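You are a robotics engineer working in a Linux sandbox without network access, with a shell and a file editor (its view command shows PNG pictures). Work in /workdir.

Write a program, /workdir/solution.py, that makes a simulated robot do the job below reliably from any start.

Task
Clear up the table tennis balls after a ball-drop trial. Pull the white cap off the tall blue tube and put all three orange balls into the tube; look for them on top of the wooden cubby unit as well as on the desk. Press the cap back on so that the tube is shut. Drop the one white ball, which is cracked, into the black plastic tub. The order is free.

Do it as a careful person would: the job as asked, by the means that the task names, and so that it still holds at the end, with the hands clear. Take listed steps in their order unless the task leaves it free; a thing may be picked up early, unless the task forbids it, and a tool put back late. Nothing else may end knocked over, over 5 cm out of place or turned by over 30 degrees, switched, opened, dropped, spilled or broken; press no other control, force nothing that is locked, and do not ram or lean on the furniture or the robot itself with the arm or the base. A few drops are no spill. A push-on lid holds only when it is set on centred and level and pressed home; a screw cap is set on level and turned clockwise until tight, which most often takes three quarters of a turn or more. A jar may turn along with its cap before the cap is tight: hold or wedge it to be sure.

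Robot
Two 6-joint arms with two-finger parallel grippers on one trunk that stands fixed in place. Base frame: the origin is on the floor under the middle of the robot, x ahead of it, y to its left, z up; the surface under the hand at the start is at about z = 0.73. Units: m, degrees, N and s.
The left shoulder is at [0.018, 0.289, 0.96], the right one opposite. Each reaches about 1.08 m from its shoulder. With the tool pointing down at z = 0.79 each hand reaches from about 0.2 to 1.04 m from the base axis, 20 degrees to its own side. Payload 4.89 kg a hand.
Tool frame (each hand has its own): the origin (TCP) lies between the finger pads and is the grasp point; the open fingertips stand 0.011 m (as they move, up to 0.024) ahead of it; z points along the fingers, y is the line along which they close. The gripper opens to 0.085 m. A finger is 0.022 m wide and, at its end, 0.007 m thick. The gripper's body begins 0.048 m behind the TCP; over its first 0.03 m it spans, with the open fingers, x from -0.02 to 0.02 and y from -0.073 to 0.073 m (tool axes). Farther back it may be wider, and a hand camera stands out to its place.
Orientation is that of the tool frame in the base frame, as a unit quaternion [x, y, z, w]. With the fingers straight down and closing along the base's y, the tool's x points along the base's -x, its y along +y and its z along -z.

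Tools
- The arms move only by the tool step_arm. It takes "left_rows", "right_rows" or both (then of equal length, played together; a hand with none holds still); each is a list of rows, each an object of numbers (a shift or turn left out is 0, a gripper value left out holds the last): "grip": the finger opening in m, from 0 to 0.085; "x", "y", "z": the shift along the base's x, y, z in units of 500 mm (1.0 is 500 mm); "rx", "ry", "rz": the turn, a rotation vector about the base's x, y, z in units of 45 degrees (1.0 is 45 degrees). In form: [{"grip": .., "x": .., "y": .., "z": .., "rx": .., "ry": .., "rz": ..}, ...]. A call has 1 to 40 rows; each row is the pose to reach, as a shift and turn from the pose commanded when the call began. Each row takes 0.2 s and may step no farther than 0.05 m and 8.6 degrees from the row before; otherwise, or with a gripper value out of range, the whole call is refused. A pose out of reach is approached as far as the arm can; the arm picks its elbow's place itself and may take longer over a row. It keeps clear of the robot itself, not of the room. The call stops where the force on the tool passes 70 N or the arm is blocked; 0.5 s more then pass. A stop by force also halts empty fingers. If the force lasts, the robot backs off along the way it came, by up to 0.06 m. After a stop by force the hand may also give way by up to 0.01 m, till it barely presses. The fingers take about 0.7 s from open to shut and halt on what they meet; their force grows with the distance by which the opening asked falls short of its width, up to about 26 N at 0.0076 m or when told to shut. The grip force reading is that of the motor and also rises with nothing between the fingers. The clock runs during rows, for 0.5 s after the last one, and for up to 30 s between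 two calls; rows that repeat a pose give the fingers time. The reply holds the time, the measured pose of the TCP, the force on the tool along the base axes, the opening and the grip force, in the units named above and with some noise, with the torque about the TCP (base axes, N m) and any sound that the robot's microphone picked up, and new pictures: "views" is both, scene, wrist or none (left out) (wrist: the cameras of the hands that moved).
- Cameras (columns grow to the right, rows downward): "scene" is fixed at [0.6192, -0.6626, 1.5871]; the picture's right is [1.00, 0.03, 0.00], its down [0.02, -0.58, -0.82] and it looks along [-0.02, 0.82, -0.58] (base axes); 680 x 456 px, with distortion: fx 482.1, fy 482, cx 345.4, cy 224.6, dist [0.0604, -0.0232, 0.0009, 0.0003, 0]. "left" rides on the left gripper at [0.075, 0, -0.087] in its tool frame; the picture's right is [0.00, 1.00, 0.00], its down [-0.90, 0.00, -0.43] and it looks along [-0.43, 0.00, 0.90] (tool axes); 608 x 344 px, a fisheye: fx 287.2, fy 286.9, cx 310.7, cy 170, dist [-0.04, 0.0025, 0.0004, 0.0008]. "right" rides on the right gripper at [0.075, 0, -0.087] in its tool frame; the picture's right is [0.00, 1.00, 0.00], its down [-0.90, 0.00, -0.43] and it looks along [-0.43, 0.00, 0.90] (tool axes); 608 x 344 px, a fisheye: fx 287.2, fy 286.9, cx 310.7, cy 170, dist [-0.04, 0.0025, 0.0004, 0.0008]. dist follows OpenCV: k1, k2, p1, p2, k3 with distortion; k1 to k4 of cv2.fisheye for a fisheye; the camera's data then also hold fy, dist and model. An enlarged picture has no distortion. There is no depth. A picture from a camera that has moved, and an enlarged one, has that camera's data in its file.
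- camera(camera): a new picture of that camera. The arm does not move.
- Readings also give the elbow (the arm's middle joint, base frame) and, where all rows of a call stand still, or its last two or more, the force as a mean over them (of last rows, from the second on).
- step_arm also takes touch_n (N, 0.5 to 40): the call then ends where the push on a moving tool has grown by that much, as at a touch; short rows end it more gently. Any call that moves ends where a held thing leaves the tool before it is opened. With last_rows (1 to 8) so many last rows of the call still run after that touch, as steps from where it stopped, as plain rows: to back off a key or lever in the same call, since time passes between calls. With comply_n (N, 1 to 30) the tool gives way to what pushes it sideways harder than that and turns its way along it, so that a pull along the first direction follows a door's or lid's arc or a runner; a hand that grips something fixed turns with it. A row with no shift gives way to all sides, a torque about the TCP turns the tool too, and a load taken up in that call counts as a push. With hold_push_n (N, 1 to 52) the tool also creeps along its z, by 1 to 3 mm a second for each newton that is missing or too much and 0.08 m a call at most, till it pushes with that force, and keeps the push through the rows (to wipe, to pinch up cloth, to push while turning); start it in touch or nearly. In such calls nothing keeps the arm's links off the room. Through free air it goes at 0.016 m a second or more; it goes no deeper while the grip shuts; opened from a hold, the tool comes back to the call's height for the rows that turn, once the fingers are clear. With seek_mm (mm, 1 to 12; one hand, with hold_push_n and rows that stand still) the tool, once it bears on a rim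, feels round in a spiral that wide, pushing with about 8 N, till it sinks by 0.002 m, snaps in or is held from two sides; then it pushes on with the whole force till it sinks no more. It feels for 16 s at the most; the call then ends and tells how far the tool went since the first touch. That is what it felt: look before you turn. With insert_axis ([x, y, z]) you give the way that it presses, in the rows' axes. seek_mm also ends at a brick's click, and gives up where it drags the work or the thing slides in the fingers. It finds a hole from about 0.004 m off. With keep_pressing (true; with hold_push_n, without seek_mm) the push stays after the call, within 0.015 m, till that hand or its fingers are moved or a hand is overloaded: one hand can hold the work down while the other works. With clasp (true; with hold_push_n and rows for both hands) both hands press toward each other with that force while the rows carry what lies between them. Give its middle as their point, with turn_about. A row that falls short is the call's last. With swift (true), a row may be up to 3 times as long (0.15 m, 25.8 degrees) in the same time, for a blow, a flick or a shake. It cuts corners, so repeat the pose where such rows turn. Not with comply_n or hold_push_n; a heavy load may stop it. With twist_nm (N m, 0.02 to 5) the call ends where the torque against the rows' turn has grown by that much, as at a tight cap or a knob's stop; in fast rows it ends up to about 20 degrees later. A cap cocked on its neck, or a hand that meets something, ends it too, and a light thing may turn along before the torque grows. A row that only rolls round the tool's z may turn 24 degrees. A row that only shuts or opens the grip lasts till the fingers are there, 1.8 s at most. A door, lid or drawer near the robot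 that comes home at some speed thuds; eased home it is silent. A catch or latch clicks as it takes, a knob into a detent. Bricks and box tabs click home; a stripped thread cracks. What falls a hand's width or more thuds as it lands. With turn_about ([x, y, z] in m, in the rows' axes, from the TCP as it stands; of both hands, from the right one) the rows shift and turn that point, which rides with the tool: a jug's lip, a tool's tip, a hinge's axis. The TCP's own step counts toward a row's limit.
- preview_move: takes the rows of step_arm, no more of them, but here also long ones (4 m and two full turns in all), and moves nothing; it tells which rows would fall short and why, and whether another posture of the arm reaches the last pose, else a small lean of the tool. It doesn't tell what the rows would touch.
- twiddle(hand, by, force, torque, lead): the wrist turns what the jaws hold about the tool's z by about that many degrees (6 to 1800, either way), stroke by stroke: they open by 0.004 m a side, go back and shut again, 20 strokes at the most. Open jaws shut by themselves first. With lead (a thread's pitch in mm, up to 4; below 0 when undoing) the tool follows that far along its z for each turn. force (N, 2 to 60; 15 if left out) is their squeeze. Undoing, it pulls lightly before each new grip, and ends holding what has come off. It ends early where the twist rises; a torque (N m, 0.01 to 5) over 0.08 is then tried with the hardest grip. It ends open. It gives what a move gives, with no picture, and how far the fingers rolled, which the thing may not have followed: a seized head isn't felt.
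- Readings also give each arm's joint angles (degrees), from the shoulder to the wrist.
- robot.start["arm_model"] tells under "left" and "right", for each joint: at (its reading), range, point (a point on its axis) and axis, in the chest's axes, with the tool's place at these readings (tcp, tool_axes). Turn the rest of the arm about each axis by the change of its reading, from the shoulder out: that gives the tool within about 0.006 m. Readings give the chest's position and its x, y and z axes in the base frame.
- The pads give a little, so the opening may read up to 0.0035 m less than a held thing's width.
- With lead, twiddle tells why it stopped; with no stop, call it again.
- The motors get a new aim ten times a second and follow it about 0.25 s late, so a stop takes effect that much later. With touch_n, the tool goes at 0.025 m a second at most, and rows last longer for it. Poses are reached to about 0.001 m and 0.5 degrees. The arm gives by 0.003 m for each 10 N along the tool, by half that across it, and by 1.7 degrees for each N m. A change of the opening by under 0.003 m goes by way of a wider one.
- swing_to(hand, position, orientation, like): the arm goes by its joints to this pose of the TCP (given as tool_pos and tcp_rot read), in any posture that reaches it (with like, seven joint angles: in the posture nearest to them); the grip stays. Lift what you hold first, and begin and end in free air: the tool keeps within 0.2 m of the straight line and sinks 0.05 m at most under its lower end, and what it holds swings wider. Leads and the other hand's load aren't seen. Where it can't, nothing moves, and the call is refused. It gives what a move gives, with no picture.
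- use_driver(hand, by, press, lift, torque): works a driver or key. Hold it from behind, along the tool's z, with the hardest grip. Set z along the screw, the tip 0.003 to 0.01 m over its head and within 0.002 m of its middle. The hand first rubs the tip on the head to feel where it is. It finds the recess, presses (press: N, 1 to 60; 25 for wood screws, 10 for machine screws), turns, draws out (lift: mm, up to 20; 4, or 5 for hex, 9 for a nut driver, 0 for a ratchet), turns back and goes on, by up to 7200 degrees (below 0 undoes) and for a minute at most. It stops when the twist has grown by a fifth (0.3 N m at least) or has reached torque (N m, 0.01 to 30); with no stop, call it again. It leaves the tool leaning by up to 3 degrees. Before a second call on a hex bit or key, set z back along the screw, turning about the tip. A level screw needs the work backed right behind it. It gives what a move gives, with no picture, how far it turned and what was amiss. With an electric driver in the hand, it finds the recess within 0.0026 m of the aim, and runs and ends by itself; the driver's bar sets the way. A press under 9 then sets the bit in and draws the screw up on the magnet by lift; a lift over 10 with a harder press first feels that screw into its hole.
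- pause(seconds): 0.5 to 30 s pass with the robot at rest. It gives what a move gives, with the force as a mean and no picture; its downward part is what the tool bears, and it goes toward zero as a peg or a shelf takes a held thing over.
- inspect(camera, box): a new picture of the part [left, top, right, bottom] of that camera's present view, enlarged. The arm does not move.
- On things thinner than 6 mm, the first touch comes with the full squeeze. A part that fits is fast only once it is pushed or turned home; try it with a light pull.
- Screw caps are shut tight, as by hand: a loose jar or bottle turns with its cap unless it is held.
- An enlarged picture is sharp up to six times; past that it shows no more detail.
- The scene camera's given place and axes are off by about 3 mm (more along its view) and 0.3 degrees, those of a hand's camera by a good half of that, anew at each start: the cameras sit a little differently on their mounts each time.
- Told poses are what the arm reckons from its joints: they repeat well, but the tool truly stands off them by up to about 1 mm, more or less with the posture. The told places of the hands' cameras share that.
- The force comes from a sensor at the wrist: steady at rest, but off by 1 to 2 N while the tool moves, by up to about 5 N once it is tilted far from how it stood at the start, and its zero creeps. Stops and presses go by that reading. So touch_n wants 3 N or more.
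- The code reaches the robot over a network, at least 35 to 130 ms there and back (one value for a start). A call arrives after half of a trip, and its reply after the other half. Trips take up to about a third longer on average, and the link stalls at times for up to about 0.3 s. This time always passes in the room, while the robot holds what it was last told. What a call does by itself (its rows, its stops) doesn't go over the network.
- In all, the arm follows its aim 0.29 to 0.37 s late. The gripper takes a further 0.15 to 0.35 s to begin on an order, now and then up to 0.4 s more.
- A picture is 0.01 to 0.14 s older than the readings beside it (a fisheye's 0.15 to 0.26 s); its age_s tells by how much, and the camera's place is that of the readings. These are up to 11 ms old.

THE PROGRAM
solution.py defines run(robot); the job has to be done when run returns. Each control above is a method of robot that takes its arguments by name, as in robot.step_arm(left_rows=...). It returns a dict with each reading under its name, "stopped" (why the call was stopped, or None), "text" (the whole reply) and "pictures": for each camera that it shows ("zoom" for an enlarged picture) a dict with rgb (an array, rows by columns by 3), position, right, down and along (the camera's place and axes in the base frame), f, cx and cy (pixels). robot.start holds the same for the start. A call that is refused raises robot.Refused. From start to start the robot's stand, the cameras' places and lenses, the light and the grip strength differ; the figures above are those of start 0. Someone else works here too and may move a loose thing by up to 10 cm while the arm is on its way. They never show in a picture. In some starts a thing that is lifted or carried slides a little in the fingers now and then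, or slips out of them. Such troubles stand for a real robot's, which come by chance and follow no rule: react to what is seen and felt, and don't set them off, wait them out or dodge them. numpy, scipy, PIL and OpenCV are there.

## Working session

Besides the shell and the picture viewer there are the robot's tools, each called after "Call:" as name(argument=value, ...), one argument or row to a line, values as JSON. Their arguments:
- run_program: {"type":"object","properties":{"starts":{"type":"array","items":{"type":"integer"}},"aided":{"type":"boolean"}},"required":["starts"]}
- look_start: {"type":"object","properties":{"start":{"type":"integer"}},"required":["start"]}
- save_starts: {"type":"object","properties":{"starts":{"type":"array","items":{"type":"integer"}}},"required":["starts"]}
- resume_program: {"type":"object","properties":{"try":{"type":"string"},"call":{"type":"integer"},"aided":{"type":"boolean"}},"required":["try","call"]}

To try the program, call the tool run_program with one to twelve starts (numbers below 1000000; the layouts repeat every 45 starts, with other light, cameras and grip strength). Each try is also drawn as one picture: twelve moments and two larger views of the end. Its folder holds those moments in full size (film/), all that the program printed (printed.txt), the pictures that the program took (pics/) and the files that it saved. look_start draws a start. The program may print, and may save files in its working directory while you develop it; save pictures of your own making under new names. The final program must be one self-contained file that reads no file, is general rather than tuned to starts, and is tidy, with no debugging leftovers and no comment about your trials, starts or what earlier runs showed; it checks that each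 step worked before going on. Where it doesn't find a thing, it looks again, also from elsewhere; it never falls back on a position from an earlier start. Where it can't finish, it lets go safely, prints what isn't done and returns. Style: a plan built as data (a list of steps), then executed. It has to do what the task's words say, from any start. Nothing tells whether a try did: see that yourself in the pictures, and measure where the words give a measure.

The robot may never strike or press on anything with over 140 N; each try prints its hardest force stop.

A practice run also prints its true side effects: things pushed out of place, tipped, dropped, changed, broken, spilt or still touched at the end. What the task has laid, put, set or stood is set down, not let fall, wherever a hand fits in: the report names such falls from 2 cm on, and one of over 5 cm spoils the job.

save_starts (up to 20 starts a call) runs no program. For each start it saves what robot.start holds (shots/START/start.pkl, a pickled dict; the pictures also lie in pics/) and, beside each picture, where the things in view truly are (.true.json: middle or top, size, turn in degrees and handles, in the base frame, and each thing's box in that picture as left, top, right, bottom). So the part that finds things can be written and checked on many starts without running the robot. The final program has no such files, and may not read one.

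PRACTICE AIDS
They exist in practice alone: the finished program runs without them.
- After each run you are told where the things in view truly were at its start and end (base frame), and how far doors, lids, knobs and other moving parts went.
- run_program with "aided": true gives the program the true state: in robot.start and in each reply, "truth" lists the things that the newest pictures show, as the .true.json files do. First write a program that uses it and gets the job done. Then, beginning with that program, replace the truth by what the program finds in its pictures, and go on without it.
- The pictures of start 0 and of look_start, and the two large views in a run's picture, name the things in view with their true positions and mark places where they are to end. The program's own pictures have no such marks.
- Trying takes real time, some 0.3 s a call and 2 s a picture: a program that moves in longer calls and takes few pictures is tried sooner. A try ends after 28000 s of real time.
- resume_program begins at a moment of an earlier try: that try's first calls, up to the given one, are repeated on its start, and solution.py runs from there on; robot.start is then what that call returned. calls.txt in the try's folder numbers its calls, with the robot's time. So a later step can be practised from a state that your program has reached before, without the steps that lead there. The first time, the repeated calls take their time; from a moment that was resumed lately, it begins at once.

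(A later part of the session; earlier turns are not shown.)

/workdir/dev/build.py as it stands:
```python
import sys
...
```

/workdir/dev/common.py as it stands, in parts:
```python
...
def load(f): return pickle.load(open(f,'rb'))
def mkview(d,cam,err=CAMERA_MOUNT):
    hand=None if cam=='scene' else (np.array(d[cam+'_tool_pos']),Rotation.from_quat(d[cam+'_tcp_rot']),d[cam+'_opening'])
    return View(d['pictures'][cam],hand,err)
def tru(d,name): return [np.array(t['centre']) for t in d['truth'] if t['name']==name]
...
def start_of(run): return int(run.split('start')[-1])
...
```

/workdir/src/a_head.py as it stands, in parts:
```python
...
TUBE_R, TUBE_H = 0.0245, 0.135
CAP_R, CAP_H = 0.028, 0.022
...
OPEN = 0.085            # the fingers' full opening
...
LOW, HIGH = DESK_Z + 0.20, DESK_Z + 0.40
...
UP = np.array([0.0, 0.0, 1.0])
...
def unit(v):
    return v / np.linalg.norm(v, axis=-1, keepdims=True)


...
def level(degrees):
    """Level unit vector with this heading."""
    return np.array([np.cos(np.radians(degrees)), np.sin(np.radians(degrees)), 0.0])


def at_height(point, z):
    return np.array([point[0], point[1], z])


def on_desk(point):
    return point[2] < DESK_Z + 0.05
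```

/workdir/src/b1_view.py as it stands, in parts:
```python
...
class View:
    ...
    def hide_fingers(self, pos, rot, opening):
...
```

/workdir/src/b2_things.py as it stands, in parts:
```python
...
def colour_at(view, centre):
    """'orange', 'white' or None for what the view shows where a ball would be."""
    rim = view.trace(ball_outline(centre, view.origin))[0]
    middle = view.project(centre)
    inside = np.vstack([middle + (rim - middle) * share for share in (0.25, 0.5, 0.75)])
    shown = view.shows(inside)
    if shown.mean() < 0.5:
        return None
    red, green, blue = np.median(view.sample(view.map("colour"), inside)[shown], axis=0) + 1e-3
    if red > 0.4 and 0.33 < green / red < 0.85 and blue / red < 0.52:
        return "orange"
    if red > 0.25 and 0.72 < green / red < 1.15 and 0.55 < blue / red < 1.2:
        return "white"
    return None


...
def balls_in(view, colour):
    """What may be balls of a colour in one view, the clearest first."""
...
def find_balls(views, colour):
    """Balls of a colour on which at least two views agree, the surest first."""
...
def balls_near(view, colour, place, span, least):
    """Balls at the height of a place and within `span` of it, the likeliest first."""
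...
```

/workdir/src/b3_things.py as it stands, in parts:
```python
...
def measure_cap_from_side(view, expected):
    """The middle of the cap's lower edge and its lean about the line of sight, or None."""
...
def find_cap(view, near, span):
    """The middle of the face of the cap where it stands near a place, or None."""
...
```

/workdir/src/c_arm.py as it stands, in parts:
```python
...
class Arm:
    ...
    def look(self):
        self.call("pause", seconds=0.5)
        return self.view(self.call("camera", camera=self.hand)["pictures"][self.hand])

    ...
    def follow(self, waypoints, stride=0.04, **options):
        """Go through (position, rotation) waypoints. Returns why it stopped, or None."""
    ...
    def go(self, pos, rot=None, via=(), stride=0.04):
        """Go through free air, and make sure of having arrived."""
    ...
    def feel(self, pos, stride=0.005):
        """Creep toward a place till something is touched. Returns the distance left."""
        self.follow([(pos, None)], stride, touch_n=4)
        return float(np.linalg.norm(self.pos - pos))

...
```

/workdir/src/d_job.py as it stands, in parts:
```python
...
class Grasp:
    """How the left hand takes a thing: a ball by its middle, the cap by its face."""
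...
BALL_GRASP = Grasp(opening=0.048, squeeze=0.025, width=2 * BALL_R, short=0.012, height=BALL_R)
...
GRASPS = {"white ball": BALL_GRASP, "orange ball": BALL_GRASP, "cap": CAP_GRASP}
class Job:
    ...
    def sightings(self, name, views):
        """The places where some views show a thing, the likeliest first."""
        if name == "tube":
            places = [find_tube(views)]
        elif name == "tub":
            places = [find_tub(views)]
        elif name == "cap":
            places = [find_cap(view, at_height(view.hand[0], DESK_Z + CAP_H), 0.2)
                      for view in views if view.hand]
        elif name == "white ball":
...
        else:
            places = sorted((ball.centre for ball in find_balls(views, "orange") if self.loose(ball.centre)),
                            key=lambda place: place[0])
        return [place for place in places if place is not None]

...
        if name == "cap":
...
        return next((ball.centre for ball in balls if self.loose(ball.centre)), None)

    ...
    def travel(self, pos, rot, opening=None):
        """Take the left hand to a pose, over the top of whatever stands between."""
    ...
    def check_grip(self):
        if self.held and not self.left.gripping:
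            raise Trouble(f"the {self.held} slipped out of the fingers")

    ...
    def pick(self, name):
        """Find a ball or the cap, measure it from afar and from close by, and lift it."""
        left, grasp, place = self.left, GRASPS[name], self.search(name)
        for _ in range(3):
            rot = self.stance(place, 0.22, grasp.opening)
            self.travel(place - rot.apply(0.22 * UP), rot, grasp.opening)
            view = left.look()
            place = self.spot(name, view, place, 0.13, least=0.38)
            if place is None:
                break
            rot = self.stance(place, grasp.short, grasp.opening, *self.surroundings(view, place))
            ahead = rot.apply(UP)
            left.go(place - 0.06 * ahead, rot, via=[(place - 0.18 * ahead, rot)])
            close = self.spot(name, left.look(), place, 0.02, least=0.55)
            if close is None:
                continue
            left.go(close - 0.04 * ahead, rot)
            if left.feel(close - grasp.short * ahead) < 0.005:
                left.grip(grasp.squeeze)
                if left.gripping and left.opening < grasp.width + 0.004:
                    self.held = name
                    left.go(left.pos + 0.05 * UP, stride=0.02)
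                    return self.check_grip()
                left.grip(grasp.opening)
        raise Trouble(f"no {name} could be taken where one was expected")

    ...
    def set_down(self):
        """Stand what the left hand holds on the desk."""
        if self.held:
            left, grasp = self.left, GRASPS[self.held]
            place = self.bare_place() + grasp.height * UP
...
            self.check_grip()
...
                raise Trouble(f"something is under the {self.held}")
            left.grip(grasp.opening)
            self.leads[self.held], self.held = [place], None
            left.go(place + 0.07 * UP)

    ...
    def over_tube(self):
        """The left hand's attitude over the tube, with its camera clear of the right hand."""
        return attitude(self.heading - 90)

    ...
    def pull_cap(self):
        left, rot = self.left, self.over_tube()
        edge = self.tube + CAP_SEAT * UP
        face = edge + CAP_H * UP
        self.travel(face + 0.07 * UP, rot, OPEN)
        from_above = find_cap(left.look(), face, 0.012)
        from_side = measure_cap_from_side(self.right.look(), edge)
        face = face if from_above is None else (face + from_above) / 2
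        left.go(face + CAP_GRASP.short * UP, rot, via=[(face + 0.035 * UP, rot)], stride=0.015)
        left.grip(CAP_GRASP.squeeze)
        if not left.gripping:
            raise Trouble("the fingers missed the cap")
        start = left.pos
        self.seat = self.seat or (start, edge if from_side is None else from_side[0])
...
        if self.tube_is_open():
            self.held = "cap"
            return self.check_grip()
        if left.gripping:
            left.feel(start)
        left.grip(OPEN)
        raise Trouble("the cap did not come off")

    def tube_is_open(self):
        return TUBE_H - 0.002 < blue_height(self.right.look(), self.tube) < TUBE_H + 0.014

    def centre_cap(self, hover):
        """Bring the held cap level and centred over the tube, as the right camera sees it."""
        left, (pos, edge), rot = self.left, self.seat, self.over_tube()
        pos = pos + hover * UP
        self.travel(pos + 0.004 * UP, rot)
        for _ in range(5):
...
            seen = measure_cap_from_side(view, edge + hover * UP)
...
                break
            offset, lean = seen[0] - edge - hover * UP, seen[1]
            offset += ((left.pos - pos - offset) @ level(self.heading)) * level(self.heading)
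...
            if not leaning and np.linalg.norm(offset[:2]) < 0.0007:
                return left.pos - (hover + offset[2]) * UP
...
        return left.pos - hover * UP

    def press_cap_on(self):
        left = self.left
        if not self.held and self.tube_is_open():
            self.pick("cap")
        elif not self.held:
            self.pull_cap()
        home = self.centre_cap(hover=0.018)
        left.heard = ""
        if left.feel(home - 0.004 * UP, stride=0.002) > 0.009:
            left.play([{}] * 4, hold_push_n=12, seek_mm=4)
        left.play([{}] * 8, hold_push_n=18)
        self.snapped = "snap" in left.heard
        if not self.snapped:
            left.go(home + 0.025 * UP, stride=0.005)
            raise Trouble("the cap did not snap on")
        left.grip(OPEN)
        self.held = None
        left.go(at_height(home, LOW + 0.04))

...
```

View /workdir/dev/m1.png

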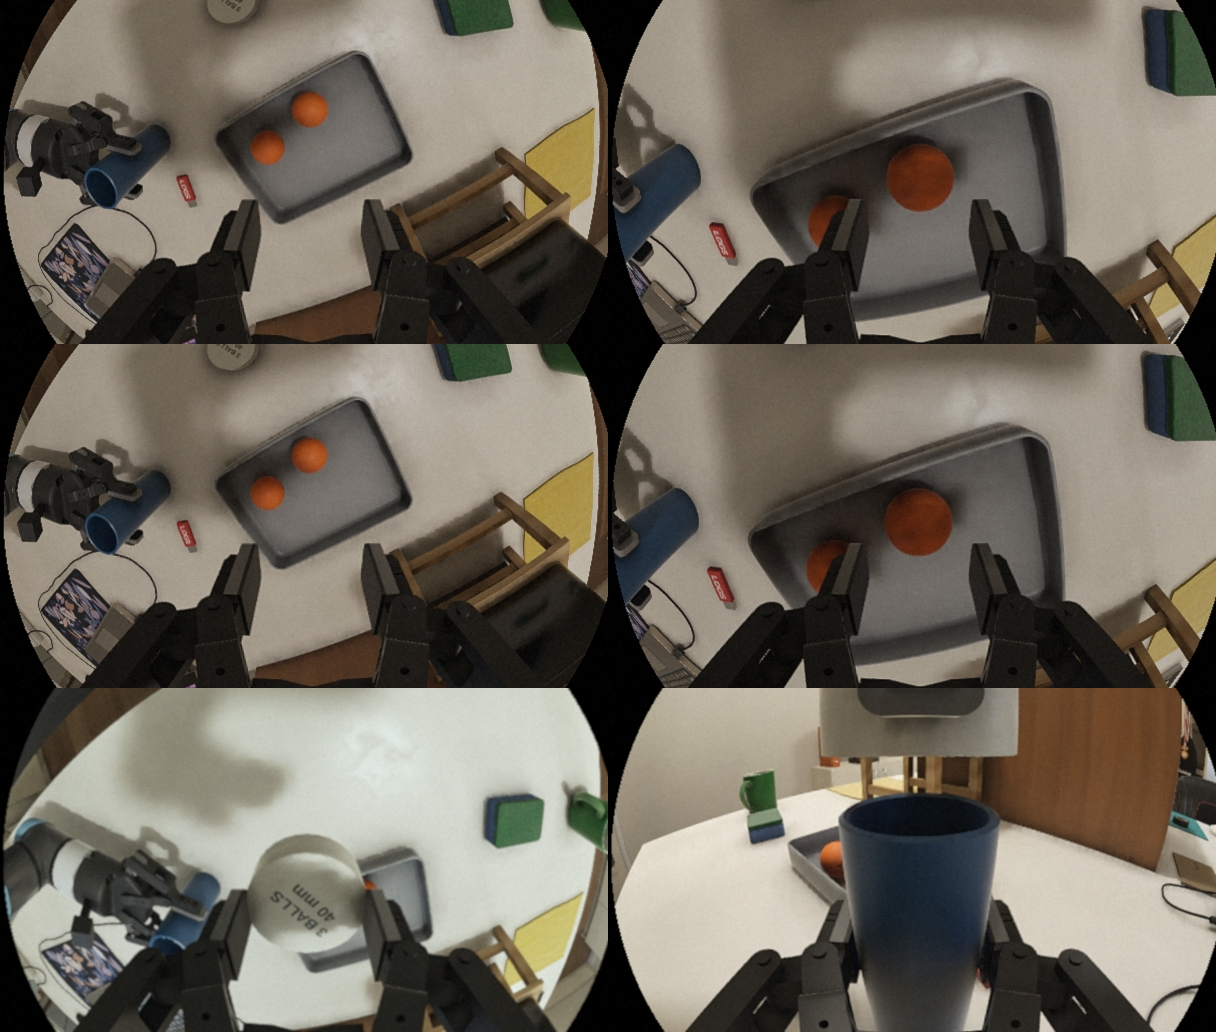

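```bash
cd /workdir && cat > dev/slides.py <<'E'
import pickle,glob,sys,numpy as np
from scipy.spatial.transform import Rotation
np.set_printoptions(precision=0,suppress=True)
for r in sorted(sum((glob.glob(p) for p in sys.argv[1:]),[])):
    out=[]; last=None
    for f in sorted(glob.glob(r+'/rep_*.pkl')):
        d=pickle.load(open(f,'rb'))
        if d['left_gripper_force']<5 or 'truth' not in d: last=None; continue
        p=np.array(d['left_tool_pos']); R=Rotation.from_quat(d['left_tcp_rot'])
        T=[t for t in d['truth'] if t['name'] in('table tennis ball','cracked ball','ball tube cap') and np.linalg.norm(t['centre']-p)<.04]
        if not T: continue
        t=min(T,key=lambda t:np.linalg.norm(t['centre']-p)); o=1000*R.inv().apply(t['centre']-p); nm={'table tennis ball':'O','cracked ball':'W','ball tube cap':'cap'}[t['name']]
        if last is None or last[0]!=nm: out.append('| %s %.0f,%.0f'%(nm,o[0],o[2])+(' t%d'%t['tilt'] if nm=='cap' and t['tilt']>2 else ''))
        elif np.linalg.norm(o-last[1])>2: out.append('-> %.0f,%.0f'%(o[0],o[2])+(' t%d'%t['tilt'] if nm=='cap' and t['tilt']>2 else ''))
        last=(nm,o)
    print(r[-11:],*out)
E
python3 dev/slides.py 'runs/00[45679]_*' 'runs/01[12]_*'; grep -l "left the tool" runs/*/log.txt runs/*/printed.txt
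```

```text
runs/012_start22/log.txt
runs/012_start22/printed.txtTraceback (most recent call last):
  File "/workdir/dev/slides.py", line 8, in <module>
    if d['left_gripper_force']<5 or 'truth' not in d: last=None; continue
       ~^^^^^^^^^^^^^^^^^^^^^^
KeyError: 'left_gripper_force'
```

```bash
cd /workdir && sed -i "s/if d\['left_gripper_force'\]<5/if d.get('left_gripper_force',0)<5/" dev/slides.py && python3 dev/slides.py 'runs/00[45679]_*' 'runs/01[12]_*'
```

```text
/004_start1
/005_start3 | W -0,10 | cap -0,12 | O 0,10 | O 1,10 | O -0,10 | cap -0,12
006_start10 | W -0,10 | cap 0,12 | O 1,10 | O -1,11 | O -1,9 | cap 0,12
/006_start2 | W -1,9 | cap -0,13 | O 0,10 | O -1,10 | O -0,11 -> 0,8 | cap 1,14
/006_start4 | W 0,9 | cap 0,12 | O 1,10 -> 0,5 | O -0,10 | O -0,10 -> 0,7 | cap -0,12
/006_start5 | W -2,10 | cap 0,13 | O 0,10 | O -0,10 | O 0,10 -> -2,11 | cap -1,13 -> 1,7
/006_start6 | W -1,10 | cap 0,12 | O 0,10 | O 0,10 | O 0,10 | cap 0,12
/006_start7 | W -1,10 | cap 1,13 | O -1,10 | O 0,10 -> -0,5 | O 0,10 | cap 0,12
/006_start8 | W -1,10 | cap 0,13 | O -0,10 | O -0,11 | O 0,10 | cap 0,14
/006_start9 | W -1,10 | cap -1,13 | O -0,11 | O -1,10 | O 1,9 | cap 0,13
/007_start2 | cap 0,13 -> 2,12 t14
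009_start11 | W -0,12 | O -0,12 | W 0,12
009_start12 | W -0,12 | O -0,12 | W 0,11
009_start13 | W 0,12 | O 0,12 | W 0,12
009_start14 | W 0,12 | O 0,12 | W 0,12
009_start15 | W -1,11 | O 1,12 | W 0,12
009_start16 | W -0,11 | O 0,13 | W -0,12
009_start17 | W -1,12 | O 1,12 | W -1,12
009_start18 | W -0,12 | O 1,11 | W 0,13
011_start19 | W -2,16 | cap -1,15 | O -0,11 | O 0,11 | O -1,11 | cap 0,14
011_start20 | W -1,16
011_start21 | W 1,15
012_start20 | W 1,16 | cap 0,15 | O -1,13 | O 0,12 | O -0,12 | cap 0,15
012_start21 | W -0,15 | cap -0,15 | O -1,12 | O -1,12 | O -1,12 | cap -0,15
012_start22 | W 1,13 | cap 0,17 -> -0,28 | cap 1,16
012_start23 | W 1,15 | cap 0,15 | O -0,13 | O 0,13 | O -0,14 | cap 2,15
012_start24 | W 1,13 | cap 0,17 | O 1,11 | O 0,7 | O -0,12 | cap 0,17
012_start25 | W 1,14 | cap -0,16 | O 0,13 | O 1,12 | O -1,9 | cap 0,15
012_start26 | W 1,13 | cap -1,16 | O -2,11 | O -1,5 | O -1,7 | cap -1,15
012_start27 | W 1,14 | cap -0,15 | O -0,12 | O -1,12 | O -1,13 | cap 0,14
```

```bash
cd /workdir && python3 - <<'E'
s=open('src/b2_things.py').read()
s=s.replace('''    if red > 0.4 and 0.33 < green / red < 0.85 and blue / red < 0.52:''','''    if red > 0.15 and 0.3 < green / red < 0.85 and blue / red < 0.55:''')
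s=s.replace('''    if red > 0.25 and 0.72 < green / red < 1.15 and 0.55 < blue / red < 1.2:''','''    if red > 0.18 and 0.72 < green / red < 1.15 and 0.55 < blue / red < 1.2:''')
open('src/b2_things.py','w').write(s)
E
cat > dev/t23.py <<'E'
exec(open('/workdir/dev/common.py').read())
np.set_printoptions(precision=3)
for r in sorted(sum((glob.glob(p) for p in sys.argv[1:]),[])):
    fs=sorted(glob.glob(r+'/rep_*survey-viewfrom_left.pkl'))[:3] or sorted(glob.glob(r+'/rep_*_sv[012]_left.pkl'))
    d0=load(f'/workdir/shots/{start_of(r)}/start.pkl'); vs=[mkview(d0,c) for c in('scene','left','right')]+[mkview(load(f),'left') for f in fs]
    T=tru(load(fs[1]),'table tennis ball')+tru(load(fs[0]),'table tennis ball'); W=tru(load(fs[0]),'cracked ball')
    print(start_of(r),*['%s%.2f'%('' if min(np.linalg.norm(b.centre-t) for t in T)<.02 else 'FALSE%s'%b.centre,b.quality) for b in find_balls(vs,'orange')],'| W',*['%s%.2f'%('' if np.linalg.norm(b.centre-W[0])<.02 else 'F%s'%b.centre,b.quality) for b in find_balls(vs,'white') if on_desk(b.centre)],
       '| single false O', ['%.2f'%b.quality for v in vs for b in balls_in(v,'orange') if min(np.linalg.norm(np.cross(unit(b.centre-v.origin),t-v.origin)) for t in T)>.02][:6])
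E
python3 dev/t23.py 'runs/012_*' 'runs/009_*'
```

```text
11 4.95 4.94 2.58 | W 4.29 F[ 0.73  -0.41   0.745]0.58 | single false O ['0.54', '0.70', '0.75', '0.64', '0.54']
12 4.92 4.91 2.51 | W 4.15 | single false O ['0.76', '0.77', '0.57', '0.79', '0.60', '0.52']
13 4.94 4.94 2.61 | W 3.96 F[ 0.722 -0.347  0.752]0.71 F[1.172 0.522 0.757]0.69 | single false O ['0.62', '0.52', '0.57', '0.80', '0.58', '0.55']
14 4.93 4.92 2.48 | W 3.89 F[ 0.728 -0.401  0.752]0.70 | single false O ['0.78', '0.54', '0.79', '0.58', '0.55', '0.56']
15 4.91 4.90 1.96 | W 3.46 F[1.185 0.484 0.764]0.96 | single false O ['0.84', '0.57', '0.82', '0.56', '0.81', '0.80']
16 4.93 4.93 2.20 | W 3.93 F[ 0.726 -0.348  0.754]0.81 | single false O ['0.67', '0.65', '0.54', '0.51', '0.67', '0.61']
17 4.91 4.91 2.23 | W 3.21 F[0.827 0.318 0.739]0.72 | single false O ['0.58', '0.51', '0.55', '0.70', '0.66', '0.54']
18 4.91 4.91 2.54 | W 4.13 | single false O ['0.61', '0.61', '0.51', '0.68', '0.61', '0.72']
20 4.90 4.90 1.98 | W 3.32 F[0.83  0.318 0.74 ]0.69 | single false O ['0.51', '0.65', '0.53', '0.53', '0.62', '0.77']
21 4.94 4.94 1.90 | W 3.41 F[ 0.784 -0.414  0.738]0.68 | single false O ['0.60', '0.56', '0.55', '0.54', '0.76', '0.79']
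22 4.94 4.93 2.50 | W 3.05 F[ 0.726 -0.36   0.741]0.70 | single false O ['0.65', '0.51', '0.58', '0.53', '0.80', '0.57']
23 4.92 4.92 1.70 | W 3.87 F[ 0.723 -0.392  0.765]0.80 F[0.813 0.305 0.761]0.66 | single false O ['0.63', '0.72', '0.81', '0.68', '0.58', '0.51']
24 4.88 4.86 2.50 | W 4.18 F[ 0.724 -0.347  0.755]1.17 F[ 0.475 -0.071  0.774]0.69 | single false O ['0.73', '0.64', '0.54', '0.61', '0.55', '0.74']
25 4.93 4.85 2.44 | W 3.84 F[1.157 0.493 0.736]0.79 | single false O ['0.64', '0.55', '0.79', '0.62', '0.54']
26 4.92 4.91 2.52 | W 3.87 | single false O ['0.62', '0.59', '0.56', '0.53', '0.67', '0.53']
27 4.93 4.92 2.51 | W 3.57 F[1.128 0.479 0.771]0.86 F[0.825 0.312 0.748]0.68 F[ 0.732 -0.42   0.733]0.67 | single false O ['0.60', '0.75', '0.62', '0.58', '0.54', '0.81']
```

```bash
cd /workdir && python3 - <<'E'
s=open('src/d_job.py').read()
s=s.replace('''CAP_GRASP = Grasp(opening=OPEN, squeeze=0.047, width=2 * CAP_R, short=0.004, height=CAP_H)''','''CAP_GRASP = Grasp(opening=OPEN, squeeze=0.040, width=2 * CAP_R, short=0.001, height=CAP_H)''')
s=s.replace('''            places = [ball.centre for ball in find_balls(views, "white") if on_desk(ball.centre)][:3]
''','''            balls = [ball for ball in find_balls(views, "white") if on_desk(ball.centre)]
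            places = [ball.centre for ball in balls[:3] if ball.quality > balls[0].quality / 2]
''')
s=s.replace('''    def spot(self, name, view, place, span, least):
        """Where one view shows a ball or the cap within `span` of a place, or None."""
        if name == "cap":
            return find_cap(view, place, span)
        balls = balls_near(view, name.split()[0], place, span, least)
''','''    def spot(self, name, view, place, close):
        """Where a view from afar or from close by shows a ball or the cap near a place, or None."""
        span = 0.02 if close else 0.13
        if name == "cap":
            return find_cap(view, place, span)
        if name == "white ball":
            balls = balls_near(view, "white", place, span, 0.55 if close else 0.38)
        else:
            balls = balls_near(view, "orange", place, span, 0.7)
''')
s=s.replace("self.spot(name, view, place, 0.13, least=0.38)","self.spot(name, view, place, close=False)").replace("self.spot(name, left.look(), place, 0.02, least=0.55)","self.spot(name, left.look(), place, close=True)")
s=s.replace('''            left.go(place + (grasp.short + 0.025) * UP, via=[(at_height(place, LOW), None)])
            self.check_grip()
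            if left.feel(place + (grasp.short - 0.008) * UP, stride=0.003) > 0.02:
''','''            left.go(place + (grasp.short + 0.035) * UP, via=[(at_height(place, LOW), None)])
            self.check_grip()
            if left.feel(place + (grasp.short - 0.008) * UP, stride=0.003) > 0.03:
''')
s=s.replace("left.follow([(start + 0.03 * UP, rot)], stride=0.004)","left.follow([(start + 0.035 * UP, rot)], stride=0.004)")
s=s.replace("< TUBE_H + 0.014","< TUBE_H + 0.019")
a=s.index('    def centre_cap'); b=s.index('    def press_cap_on')
s=s[:a]+'''    def centre_cap(self):
        """Hold the cap level and centred just over the tube, as the right camera sees it.

        Returns where the TCP will be with the cap home.
        """
        left, (seat, edge), rot = self.left, self.seat, self.over_tube()
        hover, ahead = 0.02 * UP, level(self.heading)
        self.travel(seat + hover + 0.01 * UP, rot)
        expected = edge + hover + 0.005 * UP
        for _ in range(6):
            view = self.right.look()
            view.hide_fingers(left.pos, left.rot, left.opening)
            seen = measure_cap_from_side(view, expected)
            if seen is None:
                break
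            expected = edge + hover
            offset, lean = seen[0] - expected, seen[1]
            offset += (left.pos - seat - offset) @ ahead * ahead    # the fingers centre it in depth
            leaning = np.linalg.norm(lean) > np.radians(3)
            if not leaning and np.linalg.norm(offset[:2]) < 0.0007 and abs(offset[2]) < 0.005:
                return left.pos - hover - offset[2] * UP
            rot = Rotation.from_rotvec(-lean * leaning) * rot
            left.go(left.pos - offset, rot)
        return at_height(left.pos, seat[2])

'''+s[b:]
s=s.replace("self.centre_cap(hover=0.018)","self.centre_cap()")
open('src/d_job.py','w').write(s)
E
python3 dev/build.py log.py wrap.py
```

```text
1408 lines
```

Call:
run_program(
  starts=[22,26,28,29,30,31,32,33,34,35,36,37],
  aided=true,
)

```text
start 22: the program ran to its end; ended at 223 s after 155 calls; force stops 0; side effects: none; picture: runs/013_start22/film.png
truly, at the start (base frame, m): ball tube middle [0.5, -0.07, 0.797], turned -180.0 degrees; table tennis ball middle [0.942, 0.18, 1.046], turned 44.0 degrees; table tennis ball middle [0.57, 0.135, 0.754], turned -15.0 degrees; table tennis ball middle [0.585, 0.07, 0.754], turned 179.0 degrees; cracked ball middle [0.646, 0.053, 0.751], turned -83.0 degrees; plastic tub middle [0.817, 0.262, 0.956], turned -180.0 degrees; ball tube cap middle [0.5, -0.07, 0.868], turned -180.0 degrees
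truly, at the end (base frame, m): ball tube middle [0.5, -0.07, 0.797], turned 180.0 degrees; cracked ball middle [0.815, 0.261, 0.908], turned 38.0 degrees; plastic tub middle [0.817, 0.262, 0.956], turned 180.0 degrees; ball tube cap middle [0.5, -0.07, 0.868], turned -160.0 degrees; usb stick middle [0.586, -0.075, 0.734], turned -110.0 degrees; gamepad plug middle [0.673, -0.311, 0.742], turned 13.0 degrees; ball tray middle [0.61, 0.12, 0.746], turned 180.0 degrees; wooden riser middle [0.817, 0.262, 0.809], turned 180.0 degrees
truly, parts that move: space bar slides from 0 (shut) to 1 (open) mm: -0 at the start, -0 to -0 on the way, -0 at the end
The job is done.

start 26: the program ran to its end; ended at 225 s after 155 calls; force stops 0; side effects: none; picture: runs/013_start26/film.png
truly, at the start (base frame, m): ball tube middle [0.5, -0.07, 0.797], turned 180.0 degrees; table tennis ball middle [0.942, 0.18, 1.046], turned 44.0 degrees; table tennis ball middle [0.57, 0.135, 0.754], turned -15.0 degrees; table tennis ball middle [0.585, 0.07, 0.754], turned 179.0 degrees; cracked ball middle [0.646, 0.053, 0.751], turned -83.0 degrees; plastic tub middle [0.817, 0.262, 0.956], turned 180.0 degrees; ball tube cap middle [0.5, -0.07, 0.868], turned 180.0 degrees
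truly, at the end (base frame, m): ball tube middle [0.5, -0.07, 0.797], turned 180.0 degrees; cracked ball middle [0.828, 0.27, 0.908], turned -34.0 degrees; plastic tub middle [0.817, 0.262, 0.956], turned 180.0 degrees; ball tube cap middle [0.5, -0.07, 0.868], turned -161.0 degrees; usb stick middle [0.586, -0.075, 0.734], turned -110.0 degrees; gamepad plug middle [0.673, -0.311, 0.742], turned 13.0 degrees; ball tray middle [0.61, 0.12, 0.746], turned 180.0 degrees; wooden riser middle [0.817, 0.262, 0.809], turned 180.0 degrees
truly, parts that move: space bar slides from 0 (shut) to 1 (open) mm: -0 at the start, -0 to -0 on the way, -0 at the end
The job is done.

start 28: the program ran to its end; ended at 215 s after 158 calls; force stops 0; side effects: none; picture: runs/013_start28/film.png
truly, at the start (base frame, m): ball tube middle [0.5, -0.07, 0.797], turned -180.0 degrees; table tennis ball middle [0.942, 0.18, 1.046], turned 44.0 degrees; table tennis ball middle [0.57, 0.135, 0.754], turned -15.0 degrees; table tennis ball middle [0.585, 0.07, 0.754], turned 179.0 degrees; cracked ball middle [0.646, 0.053, 0.751], turned -83.0 degrees; plastic tub middle [0.817, 0.262, 0.956], turned -180.0 degrees; ball tube cap middle [0.5, -0.07, 0.868], turned -180.0 degrees
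truly, at the end (base frame, m): ball tube middle [0.5, -0.07, 0.797], turned 180.0 degrees; cracked ball middle [0.829, 0.271, 0.908], turned -37.0 degrees; plastic tub middle [0.817, 0.262, 0.956], turned 180.0 degrees; ball tube cap middle [0.5, -0.07, 0.868], turned -159.0 degrees; usb stick middle [0.586, -0.075, 0.734], turned -110.0 degrees; gamepad plug middle [0.673, -0.311, 0.742], turned 13.0 degrees; ball tray middle [0.61, 0.12, 0.746], turned 180.0 degrees; wooden riser middle [0.817, 0.262, 0.809], turned 180.0 degrees
truly, parts that move: space bar slides from 0 (shut) to 1 (open) mm: -0 at the start, -0 to -0 on the way, -0 at the end
The job is done.

start 29: the program ran to its end; ended at 225 s after 159 calls; force stops 0; side effects: none; picture: runs/013_start29/film.png
truly, at the start (base frame, m): ball tube middle [0.5, -0.12, 0.797], turned 180.0 degrees; table tennis ball middle [0.942, 0.13, 1.046], turned 44.0 degrees; table tennis ball middle [0.57, 0.085, 0.754], turned -15.0 degrees; table tennis ball middle [0.585, 0.02, 0.754], turned 179.0 degrees; cracked ball middle [0.646, 0.003, 0.751], turned -83.0 degrees; plastic tub middle [0.817, 0.212, 0.956], turned 180.0 degrees; ball tube cap middle [0.5, -0.12, 0.868], turned 180.0 degrees
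truly, at the end (base frame, m): ball tube middle [0.5, -0.12, 0.797], turned -180.0 degrees; plastic tub middle [0.817, 0.212, 0.956], turned 180.0 degrees; ball tube cap middle [0.5, -0.12, 0.868], turned -142.0 degrees; usb stick middle [0.586, -0.125, 0.734], turned -110.0 degrees; gamepad plug middle [0.673, -0.361, 0.742], turned 13.0 degrees; ball tray middle [0.61, 0.07, 0.746], turned 180.0 degrees; wooden riser middle [0.817, 0.212, 0.809], turned 180.0 degrees
truly, parts that move: glue gun trigger slides from 0 (shut) to 7 (open) mm: -0 at the start, -0 to -0 on the way, -0 at the end; glue gun power button slides from 0 (shut) to 2 (open) mm: -0 at the start, -0 to -0 on the way, -0 at the end; space bar slides from 0 (shut) to 1 (open) mm: -0 at the start, -0 to -0 on the way, -0 at the end
The job is done.

start 30: the program ran to its end; ended at 232 s after 156 calls; force stops 0; side effects: none; picture: runs/013_start30/film.png
truly, at the start (base frame, m): ball tube middle [0.5, -0.12, 0.797], turned 180.0 degrees; table tennis ball middle [0.942, 0.13, 1.046], turned 44.0 degrees; table tennis ball middle [0.57, 0.085, 0.754], turned -15.0 degrees; table tennis ball middle [0.585, 0.02, 0.754], turned 179.0 degrees; cracked ball middle [0.646, 0.003, 0.751], turned -83.0 degrees; plastic tub middle [0.817, 0.212, 0.956], turned 180.0 degrees; ball tube cap middle [0.5, -0.12, 0.868], turned 180.0 degrees
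truly, at the end (base frame, m): ball tube middle [0.5, -0.121, 0.797], turned -180.0 degrees; cracked ball middle [0.825, 0.213, 0.908], turned -29.0 degrees; plastic tub middle [0.817, 0.212, 0.956], turned 180.0 degrees; ball tube cap middle [0.5, -0.121, 0.868], turned -156.0 degrees; usb stick middle [0.586, -0.125, 0.734], turned -110.0 degrees; gamepad plug middle [0.673, -0.361, 0.742], turned 13.0 degrees; ball tray middle [0.61, 0.07, 0.746], turned 180.0 degrees; wooden riser middle [0.817, 0.212, 0.809], turned 180.0 degrees
truly, parts that move: space bar slides from 0 (shut) to 1 (open) mm: -0 at the start, -0 to -0 on the way, -0 at the end
The job is done.

start 31: the program ran to its end; ended at 225 s after 156 calls; force stops 0; side effects: none; picture: runs/013_start31/film.png
truly, at the start (base frame, m): ball tube middle [0.5, -0.12, 0.797], turned 180.0 degrees; table tennis ball middle [0.942, 0.13, 1.046], turned 44.0 degrees; table tennis ball middle [0.57, 0.085, 0.754], turned -15.0 degrees; table tennis ball middle [0.585, 0.02, 0.754], turned 179.0 degrees; cracked ball middle [0.646, 0.003, 0.751], turned -83.0 degrees; plastic tub middle [0.817, 0.212, 0.956], turned 180.0 degrees; ball tube cap middle [0.5, -0.12, 0.868], turned 180.0 degrees
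truly, at the end (base frame, m): ball tube middle [0.5, -0.12, 0.797], turned 180.0 degrees; plastic tub middle [0.817, 0.212, 0.956], turned 180.0 degrees; ball tube cap middle [0.5, -0.12, 0.868], turned -156.0 degrees; usb stick middle [0.586, -0.125, 0.734], turned -110.0 degrees; gamepad plug middle [0.673, -0.361, 0.742], turned 13.0 degrees; ball tray middle [0.61, 0.07, 0.746], turned 180.0 degrees; wooden riser middle [0.817, 0.212, 0.809], turned 180.0 degrees
truly, parts that move: space bar slides from 0 (shut) to 1 (open) mm: -0 at the start, -0 to -0 on the way, -0 at the end
The job is done.

start 32: the program ran to its end; ended at 216 s after 159 calls; force stops 0; side effects: none; picture: runs/013_start32/film.png
truly, at the start (base frame, m): ball tube middle [0.5, -0.12, 0.797], turned 180.0 degrees; table tennis ball middle [0.942, 0.13, 1.046], turned 44.0 degrees; table tennis ball middle [0.57, 0.085, 0.754], turned -15.0 degrees; table tennis ball middle [0.585, 0.02, 0.754], turned 179.0 degrees; cracked ball middle [0.646, 0.003, 0.751], turned -83.0 degrees; plastic tub middle [0.817, 0.212, 0.956], turned 180.0 degrees; ball tube cap middle [0.5, -0.12, 0.868], turned 180.0 degrees
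truly, at the end (base frame, m): ball tube middle [0.5, -0.12, 0.797], turned -180.0 degrees; cracked ball middle [0.823, 0.208, 0.909], turned -21.0 degrees; plastic tub middle [0.817, 0.212, 0.956], turned 180.0 degrees; ball tube cap middle [0.5, -0.12, 0.868], turned -155.0 degrees; usb stick middle [0.586, -0.125, 0.734], turned -110.0 degrees; gamepad plug middle [0.673, -0.361, 0.742], turned 13.0 degrees; ball tray middle [0.61, 0.07, 0.746], turned 180.0 degrees; wooden riser middle [0.817, 0.212, 0.809], turned 180.0 degrees
truly, parts that move: glue gun power button slides from 0 (shut) to 2 (open) mm: -0 at the start, -0 to -0 on the way, -0 at the end; space bar slides from 0 (shut) to 1 (open) mm: -0 at the start, -0 to -0 on the way, -0 at the end
The job is done.

start 33: the program ran to its end; ended at 216 s after 156 calls; force stops 0; side effects: none; picture: runs/013_start33/film.png
truly, at the start (base frame, m): ball tube middle [0.5, -0.12, 0.797], turned 180.0 degrees; table tennis ball middle [0.942, 0.13, 1.046], turned 44.0 degrees; table tennis ball middle [0.57, 0.085, 0.754], turned -15.0 degrees; table tennis ball middle [0.585, 0.02, 0.754], turned 179.0 degrees; cracked ball middle [0.646, 0.003, 0.751], turned -83.0 degrees; plastic tub middle [0.817, 0.212, 0.956], turned 180.0 degrees
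truly, at the end (base frame, m): ball tube middle [0.5, -0.12, 0.797], turned -180.0 degrees; plastic tub middle [0.817, 0.212, 0.956], turned 180.0 degrees; ball tube cap middle [0.5, -0.12, 0.868], turned -158.0 degrees; usb stick middle [0.586, -0.125, 0.734], turned -110.0 degrees; gamepad plug middle [0.673, -0.361, 0.742], turned 13.0 degrees; ball tray middle [0.61, 0.07, 0.746], turned 180.0 degrees; wooden riser middle [0.817, 0.212, 0.809], turned 180.0 degrees
truly, parts that move: glue gun trigger slides from 0 (shut) to 7 (open) mm: -0 at the start, -0 to -0 on the way, -0 at the end; glue gun power button slides from 0 (shut) to 2 (open) mm: -0 at the start, -0 to -0 on the way, -0 at the end; space bar slides from 0 (shut) to 1 (open) mm: -0 at the start, -0 to -0 on the way, -0 at the end
The job is done.

start 34: the program ran to its end; ended at 214 s after 156 calls; force stops 0; side effects: none; picture: runs/013_start34/film.png
truly, at the start (base frame, m): ball tube middle [0.5, -0.12, 0.797], turned 180.0 degrees; table tennis ball middle [0.942, 0.13, 1.046], turned 44.0 degrees; table tennis ball middle [0.57, 0.085, 0.754], turned -15.0 degrees; table tennis ball middle [0.585, 0.02, 0.754], turned 179.0 degrees; cracked ball middle [0.646, 0.003, 0.751], turned -83.0 degrees; plastic tub middle [0.817, 0.212, 0.956], turned 180.0 degrees; ball tube cap middle [0.5, -0.12, 0.868], turned 180.0 degrees
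truly, at the end (base frame, m): ball tube middle [0.5, -0.12, 0.797], turned 180.0 degrees; cracked ball middle [0.828, 0.205, 0.909], turned -17.0 degrees; plastic tub middle [0.817, 0.212, 0.956], turned 180.0 degrees; ball tube cap middle [0.5, -0.12, 0.868], turned -168.0 degrees; usb stick middle [0.586, -0.125, 0.734], turned -110.0 degrees; gamepad plug middle [0.673, -0.361, 0.742], turned 13.0 degrees; ball tray middle [0.61, 0.07, 0.746], turned 180.0 degrees; wooden riser middle [0.817, 0.212, 0.809], turned 180.0 degrees
truly, parts that move: space bar slides from 0 (shut) to 1 (open) mm: -0 at the start, -0 to -0 on the way, -0 at the end
The job is done.

start 35: the program ran to its end; ended at 221 s after 156 calls; force stops 0; side effects: none; picture: runs/013_start35/film.png
truly, at the start (base frame, m): ball tube middle [0.5, -0.12, 0.797], turned -180.0 degrees; table tennis ball middle [0.942, 0.13, 1.046], turned 44.0 degrees; table tennis ball middle [0.57, 0.085, 0.754], turned -15.0 degrees; table tennis ball middle [0.585, 0.02, 0.754], turned 179.0 degrees; cracked ball middle [0.646, 0.003, 0.751], turned -83.0 degrees; plastic tub middle [0.817, 0.212, 0.956], turned -180.0 degrees; ball tube cap middle [0.5, -0.12, 0.868], turned -180.0 degrees
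truly, at the end (base frame, m): ball tube middle [0.501, -0.121, 0.797], turned 180.0 degrees; cracked ball middle [0.827, 0.207, 0.909], turned -29.0 degrees; plastic tub middle [0.817, 0.212, 0.956], turned 180.0 degrees; ball tube cap middle [0.501, -0.121, 0.868], turned -156.0 degrees; usb stick middle [0.586, -0.125, 0.734], turned -110.0 degrees; gamepad plug middle [0.673, -0.361, 0.742], turned 13.0 degrees; ball tray middle [0.61, 0.07, 0.746], turned 180.0 degrees; wooden riser middle [0.817, 0.212, 0.809], turned 180.0 degrees
truly, parts that move: glue gun trigger slides from 0 (shut) to 7 (open) mm: -0 at the start, -0 to -0 on the way, -0 at the end; glue gun power button slides from 0 (shut) to 2 (open) mm: -0 at the start, -0 to -0 on the way, -0 at the end; space bar slides from 0 (shut) to 1 (open) mm: -0 at the start, -0 to -0 on the way, -0 at the end
The job is done.

start 36: the program ran to its end; ended at 217 s after 156 calls; force stops 0; side effects: none; picture: runs/013_start36/film.png
truly, at the start (base frame, m): ball tube middle [0.5, -0.12, 0.797], turned 180.0 degrees; table tennis ball middle [0.942, 0.13, 1.046], turned 44.0 degrees; table tennis ball middle [0.57, 0.085, 0.754], turned -15.0 degrees; table tennis ball middle [0.585, 0.02, 0.754], turned 179.0 degrees; cracked ball middle [0.646, 0.003, 0.751], turned -83.0 degrees; plastic tub middle [0.817, 0.212, 0.956], turned 180.0 degrees; ball tube cap middle [0.5, -0.12, 0.868], turned 180.0 degrees
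truly, at the end (base frame, m): ball tube middle [0.5, -0.12, 0.797], turned 180.0 degrees; plastic tub middle [0.817, 0.212, 0.956], turned 180.0 degrees; ball tube cap middle [0.5, -0.12, 0.868], turned -157.0 degrees; usb stick middle [0.586, -0.125, 0.734], turned -110.0 degrees; gamepad plug middle [0.673, -0.361, 0.742], turned 13.0 degrees; ball tray middle [0.61, 0.07, 0.746], turned 180.0 degrees; wooden riser middle [0.817, 0.212, 0.809], turned 180.0 degrees
truly, parts that move: glue gun power button slides from 0 (shut) to 2 (open) mm: -0 at the start, -0 to -0 on the way, -0 at the end; space bar slides from 0 (shut) to 1 (open) mm: -0 at the start, -0 to -0 on the way, -0 at the end
The job is done.

start 37: the program ran to its end; ended at 229 s after 156 calls; force stops 0; side effects: none; picture: runs/013_start37/film.png
truly, at the start (base frame, m): ball tube middle [0.5, -0.12, 0.797], turned -180.0 degrees; table tennis ball middle [0.942, 0.13, 1.046], turned 44.0 degrees; table tennis ball middle [0.57, 0.085, 0.754], turned -15.0 degrees; table tennis ball middle [0.585, 0.02, 0.754], turned 179.0 degrees; cracked ball middle [0.646, 0.003, 0.751], turned -83.0 degrees; plastic tub middle [0.817, 0.212, 0.956], turned -180.0 degrees
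truly, at the end (base frame, m): ball tube middle [0.501, -0.121, 0.797], turned -180.0 degrees; cracked ball middle [0.824, 0.207, 0.909], turned -20.0 degrees; plastic tub middle [0.817, 0.212, 0.956], turned -180.0 degrees; ball tube cap middle [0.501, -0.121, 0.868], turned -156.0 degrees; usb stick middle [0.586, -0.125, 0.734], turned -110.0 degrees; gamepad plug middle [0.673, -0.361, 0.742], turned 13.0 degrees; ball tray middle [0.61, 0.07, 0.746], turned 180.0 degrees; wooden riser middle [0.817, 0.212, 0.809], turned -180.0 degrees
truly, parts that move: space bar slides from 0 (shut) to 1 (open) mm: -0 at the start, -0 to -0 on the way, -0 at the end
The job is done.
```

```bash
cd /workdir; ls; ls src dev runs | head -100; wc -l src/*.py; cat dev/build.py
```

```text
dev
pics
runs
shots
solution.py
src
start0
dev:
build.py
common.py
dist.py
e1.py
e2.py
e3.py
e4.py
e5.py
kin.py
lib.py
log.py
m1.png
m2.png
m3.png
model.py
mont.py
mounts.pkl
mr.py
slides.py
t1.py
t10.py
t11.py
t12.py
t13.py
t14.py
t15.py
t16.py
t17.py
t18.py
t19.py
t2.py
t20.py
t21.py
t22.py
t23.py
t3.py
t4.py
t5.py
t6.py
t7.py
t8.py
t9.py
tab.py
wrap.py

runs:
003_start0
004_start1
005_start3
006_start10
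006_start2
006_start4
006_start5
006_start6
006_start7
006_start8
006_start9
007_start2
009_start11
009_start12
009_start13
009_start14
009_start15
009_start16
009_start17
009_start18
010_start19
010_start20
010_start21
011_start19
011_start20
011_start21
012_start20
012_start21
012_start22
012_start23
012_start24
012_start25
012_start26
012_start27
013_start22
013_start26
013_start28
013_start29
013_start30
013_start31
013_start32
013_start33
013_start34
013_start35
013_start36
013_start37

src:
a_head.py
b1_view.py
b2_things.py
b3_things.py
c_arm.py
   83 src/a_head.py
  283 src/b1_view.py
  169 src/b2_things.py
  123 src/b3_things.py
  201 src/c_arm.py
  472 src/d_job.py
 1331 total
import sys
parts=[open(f'/workdir/src/{n}.py').read().strip('\n') for n in('a_head','b1_view','b2_things','b3_things','c_arm','d_job')]
s='\n\n\n'.join(parts)+'\n'
for f in sys.argv[1:]: s+='\n\n'+open('/workdir/dev/'+f).read()
open('/workdir/solution.py','w').write(s)
compile(s,'solution.py','exec'); print(len(s.splitlines()),'lines')
```

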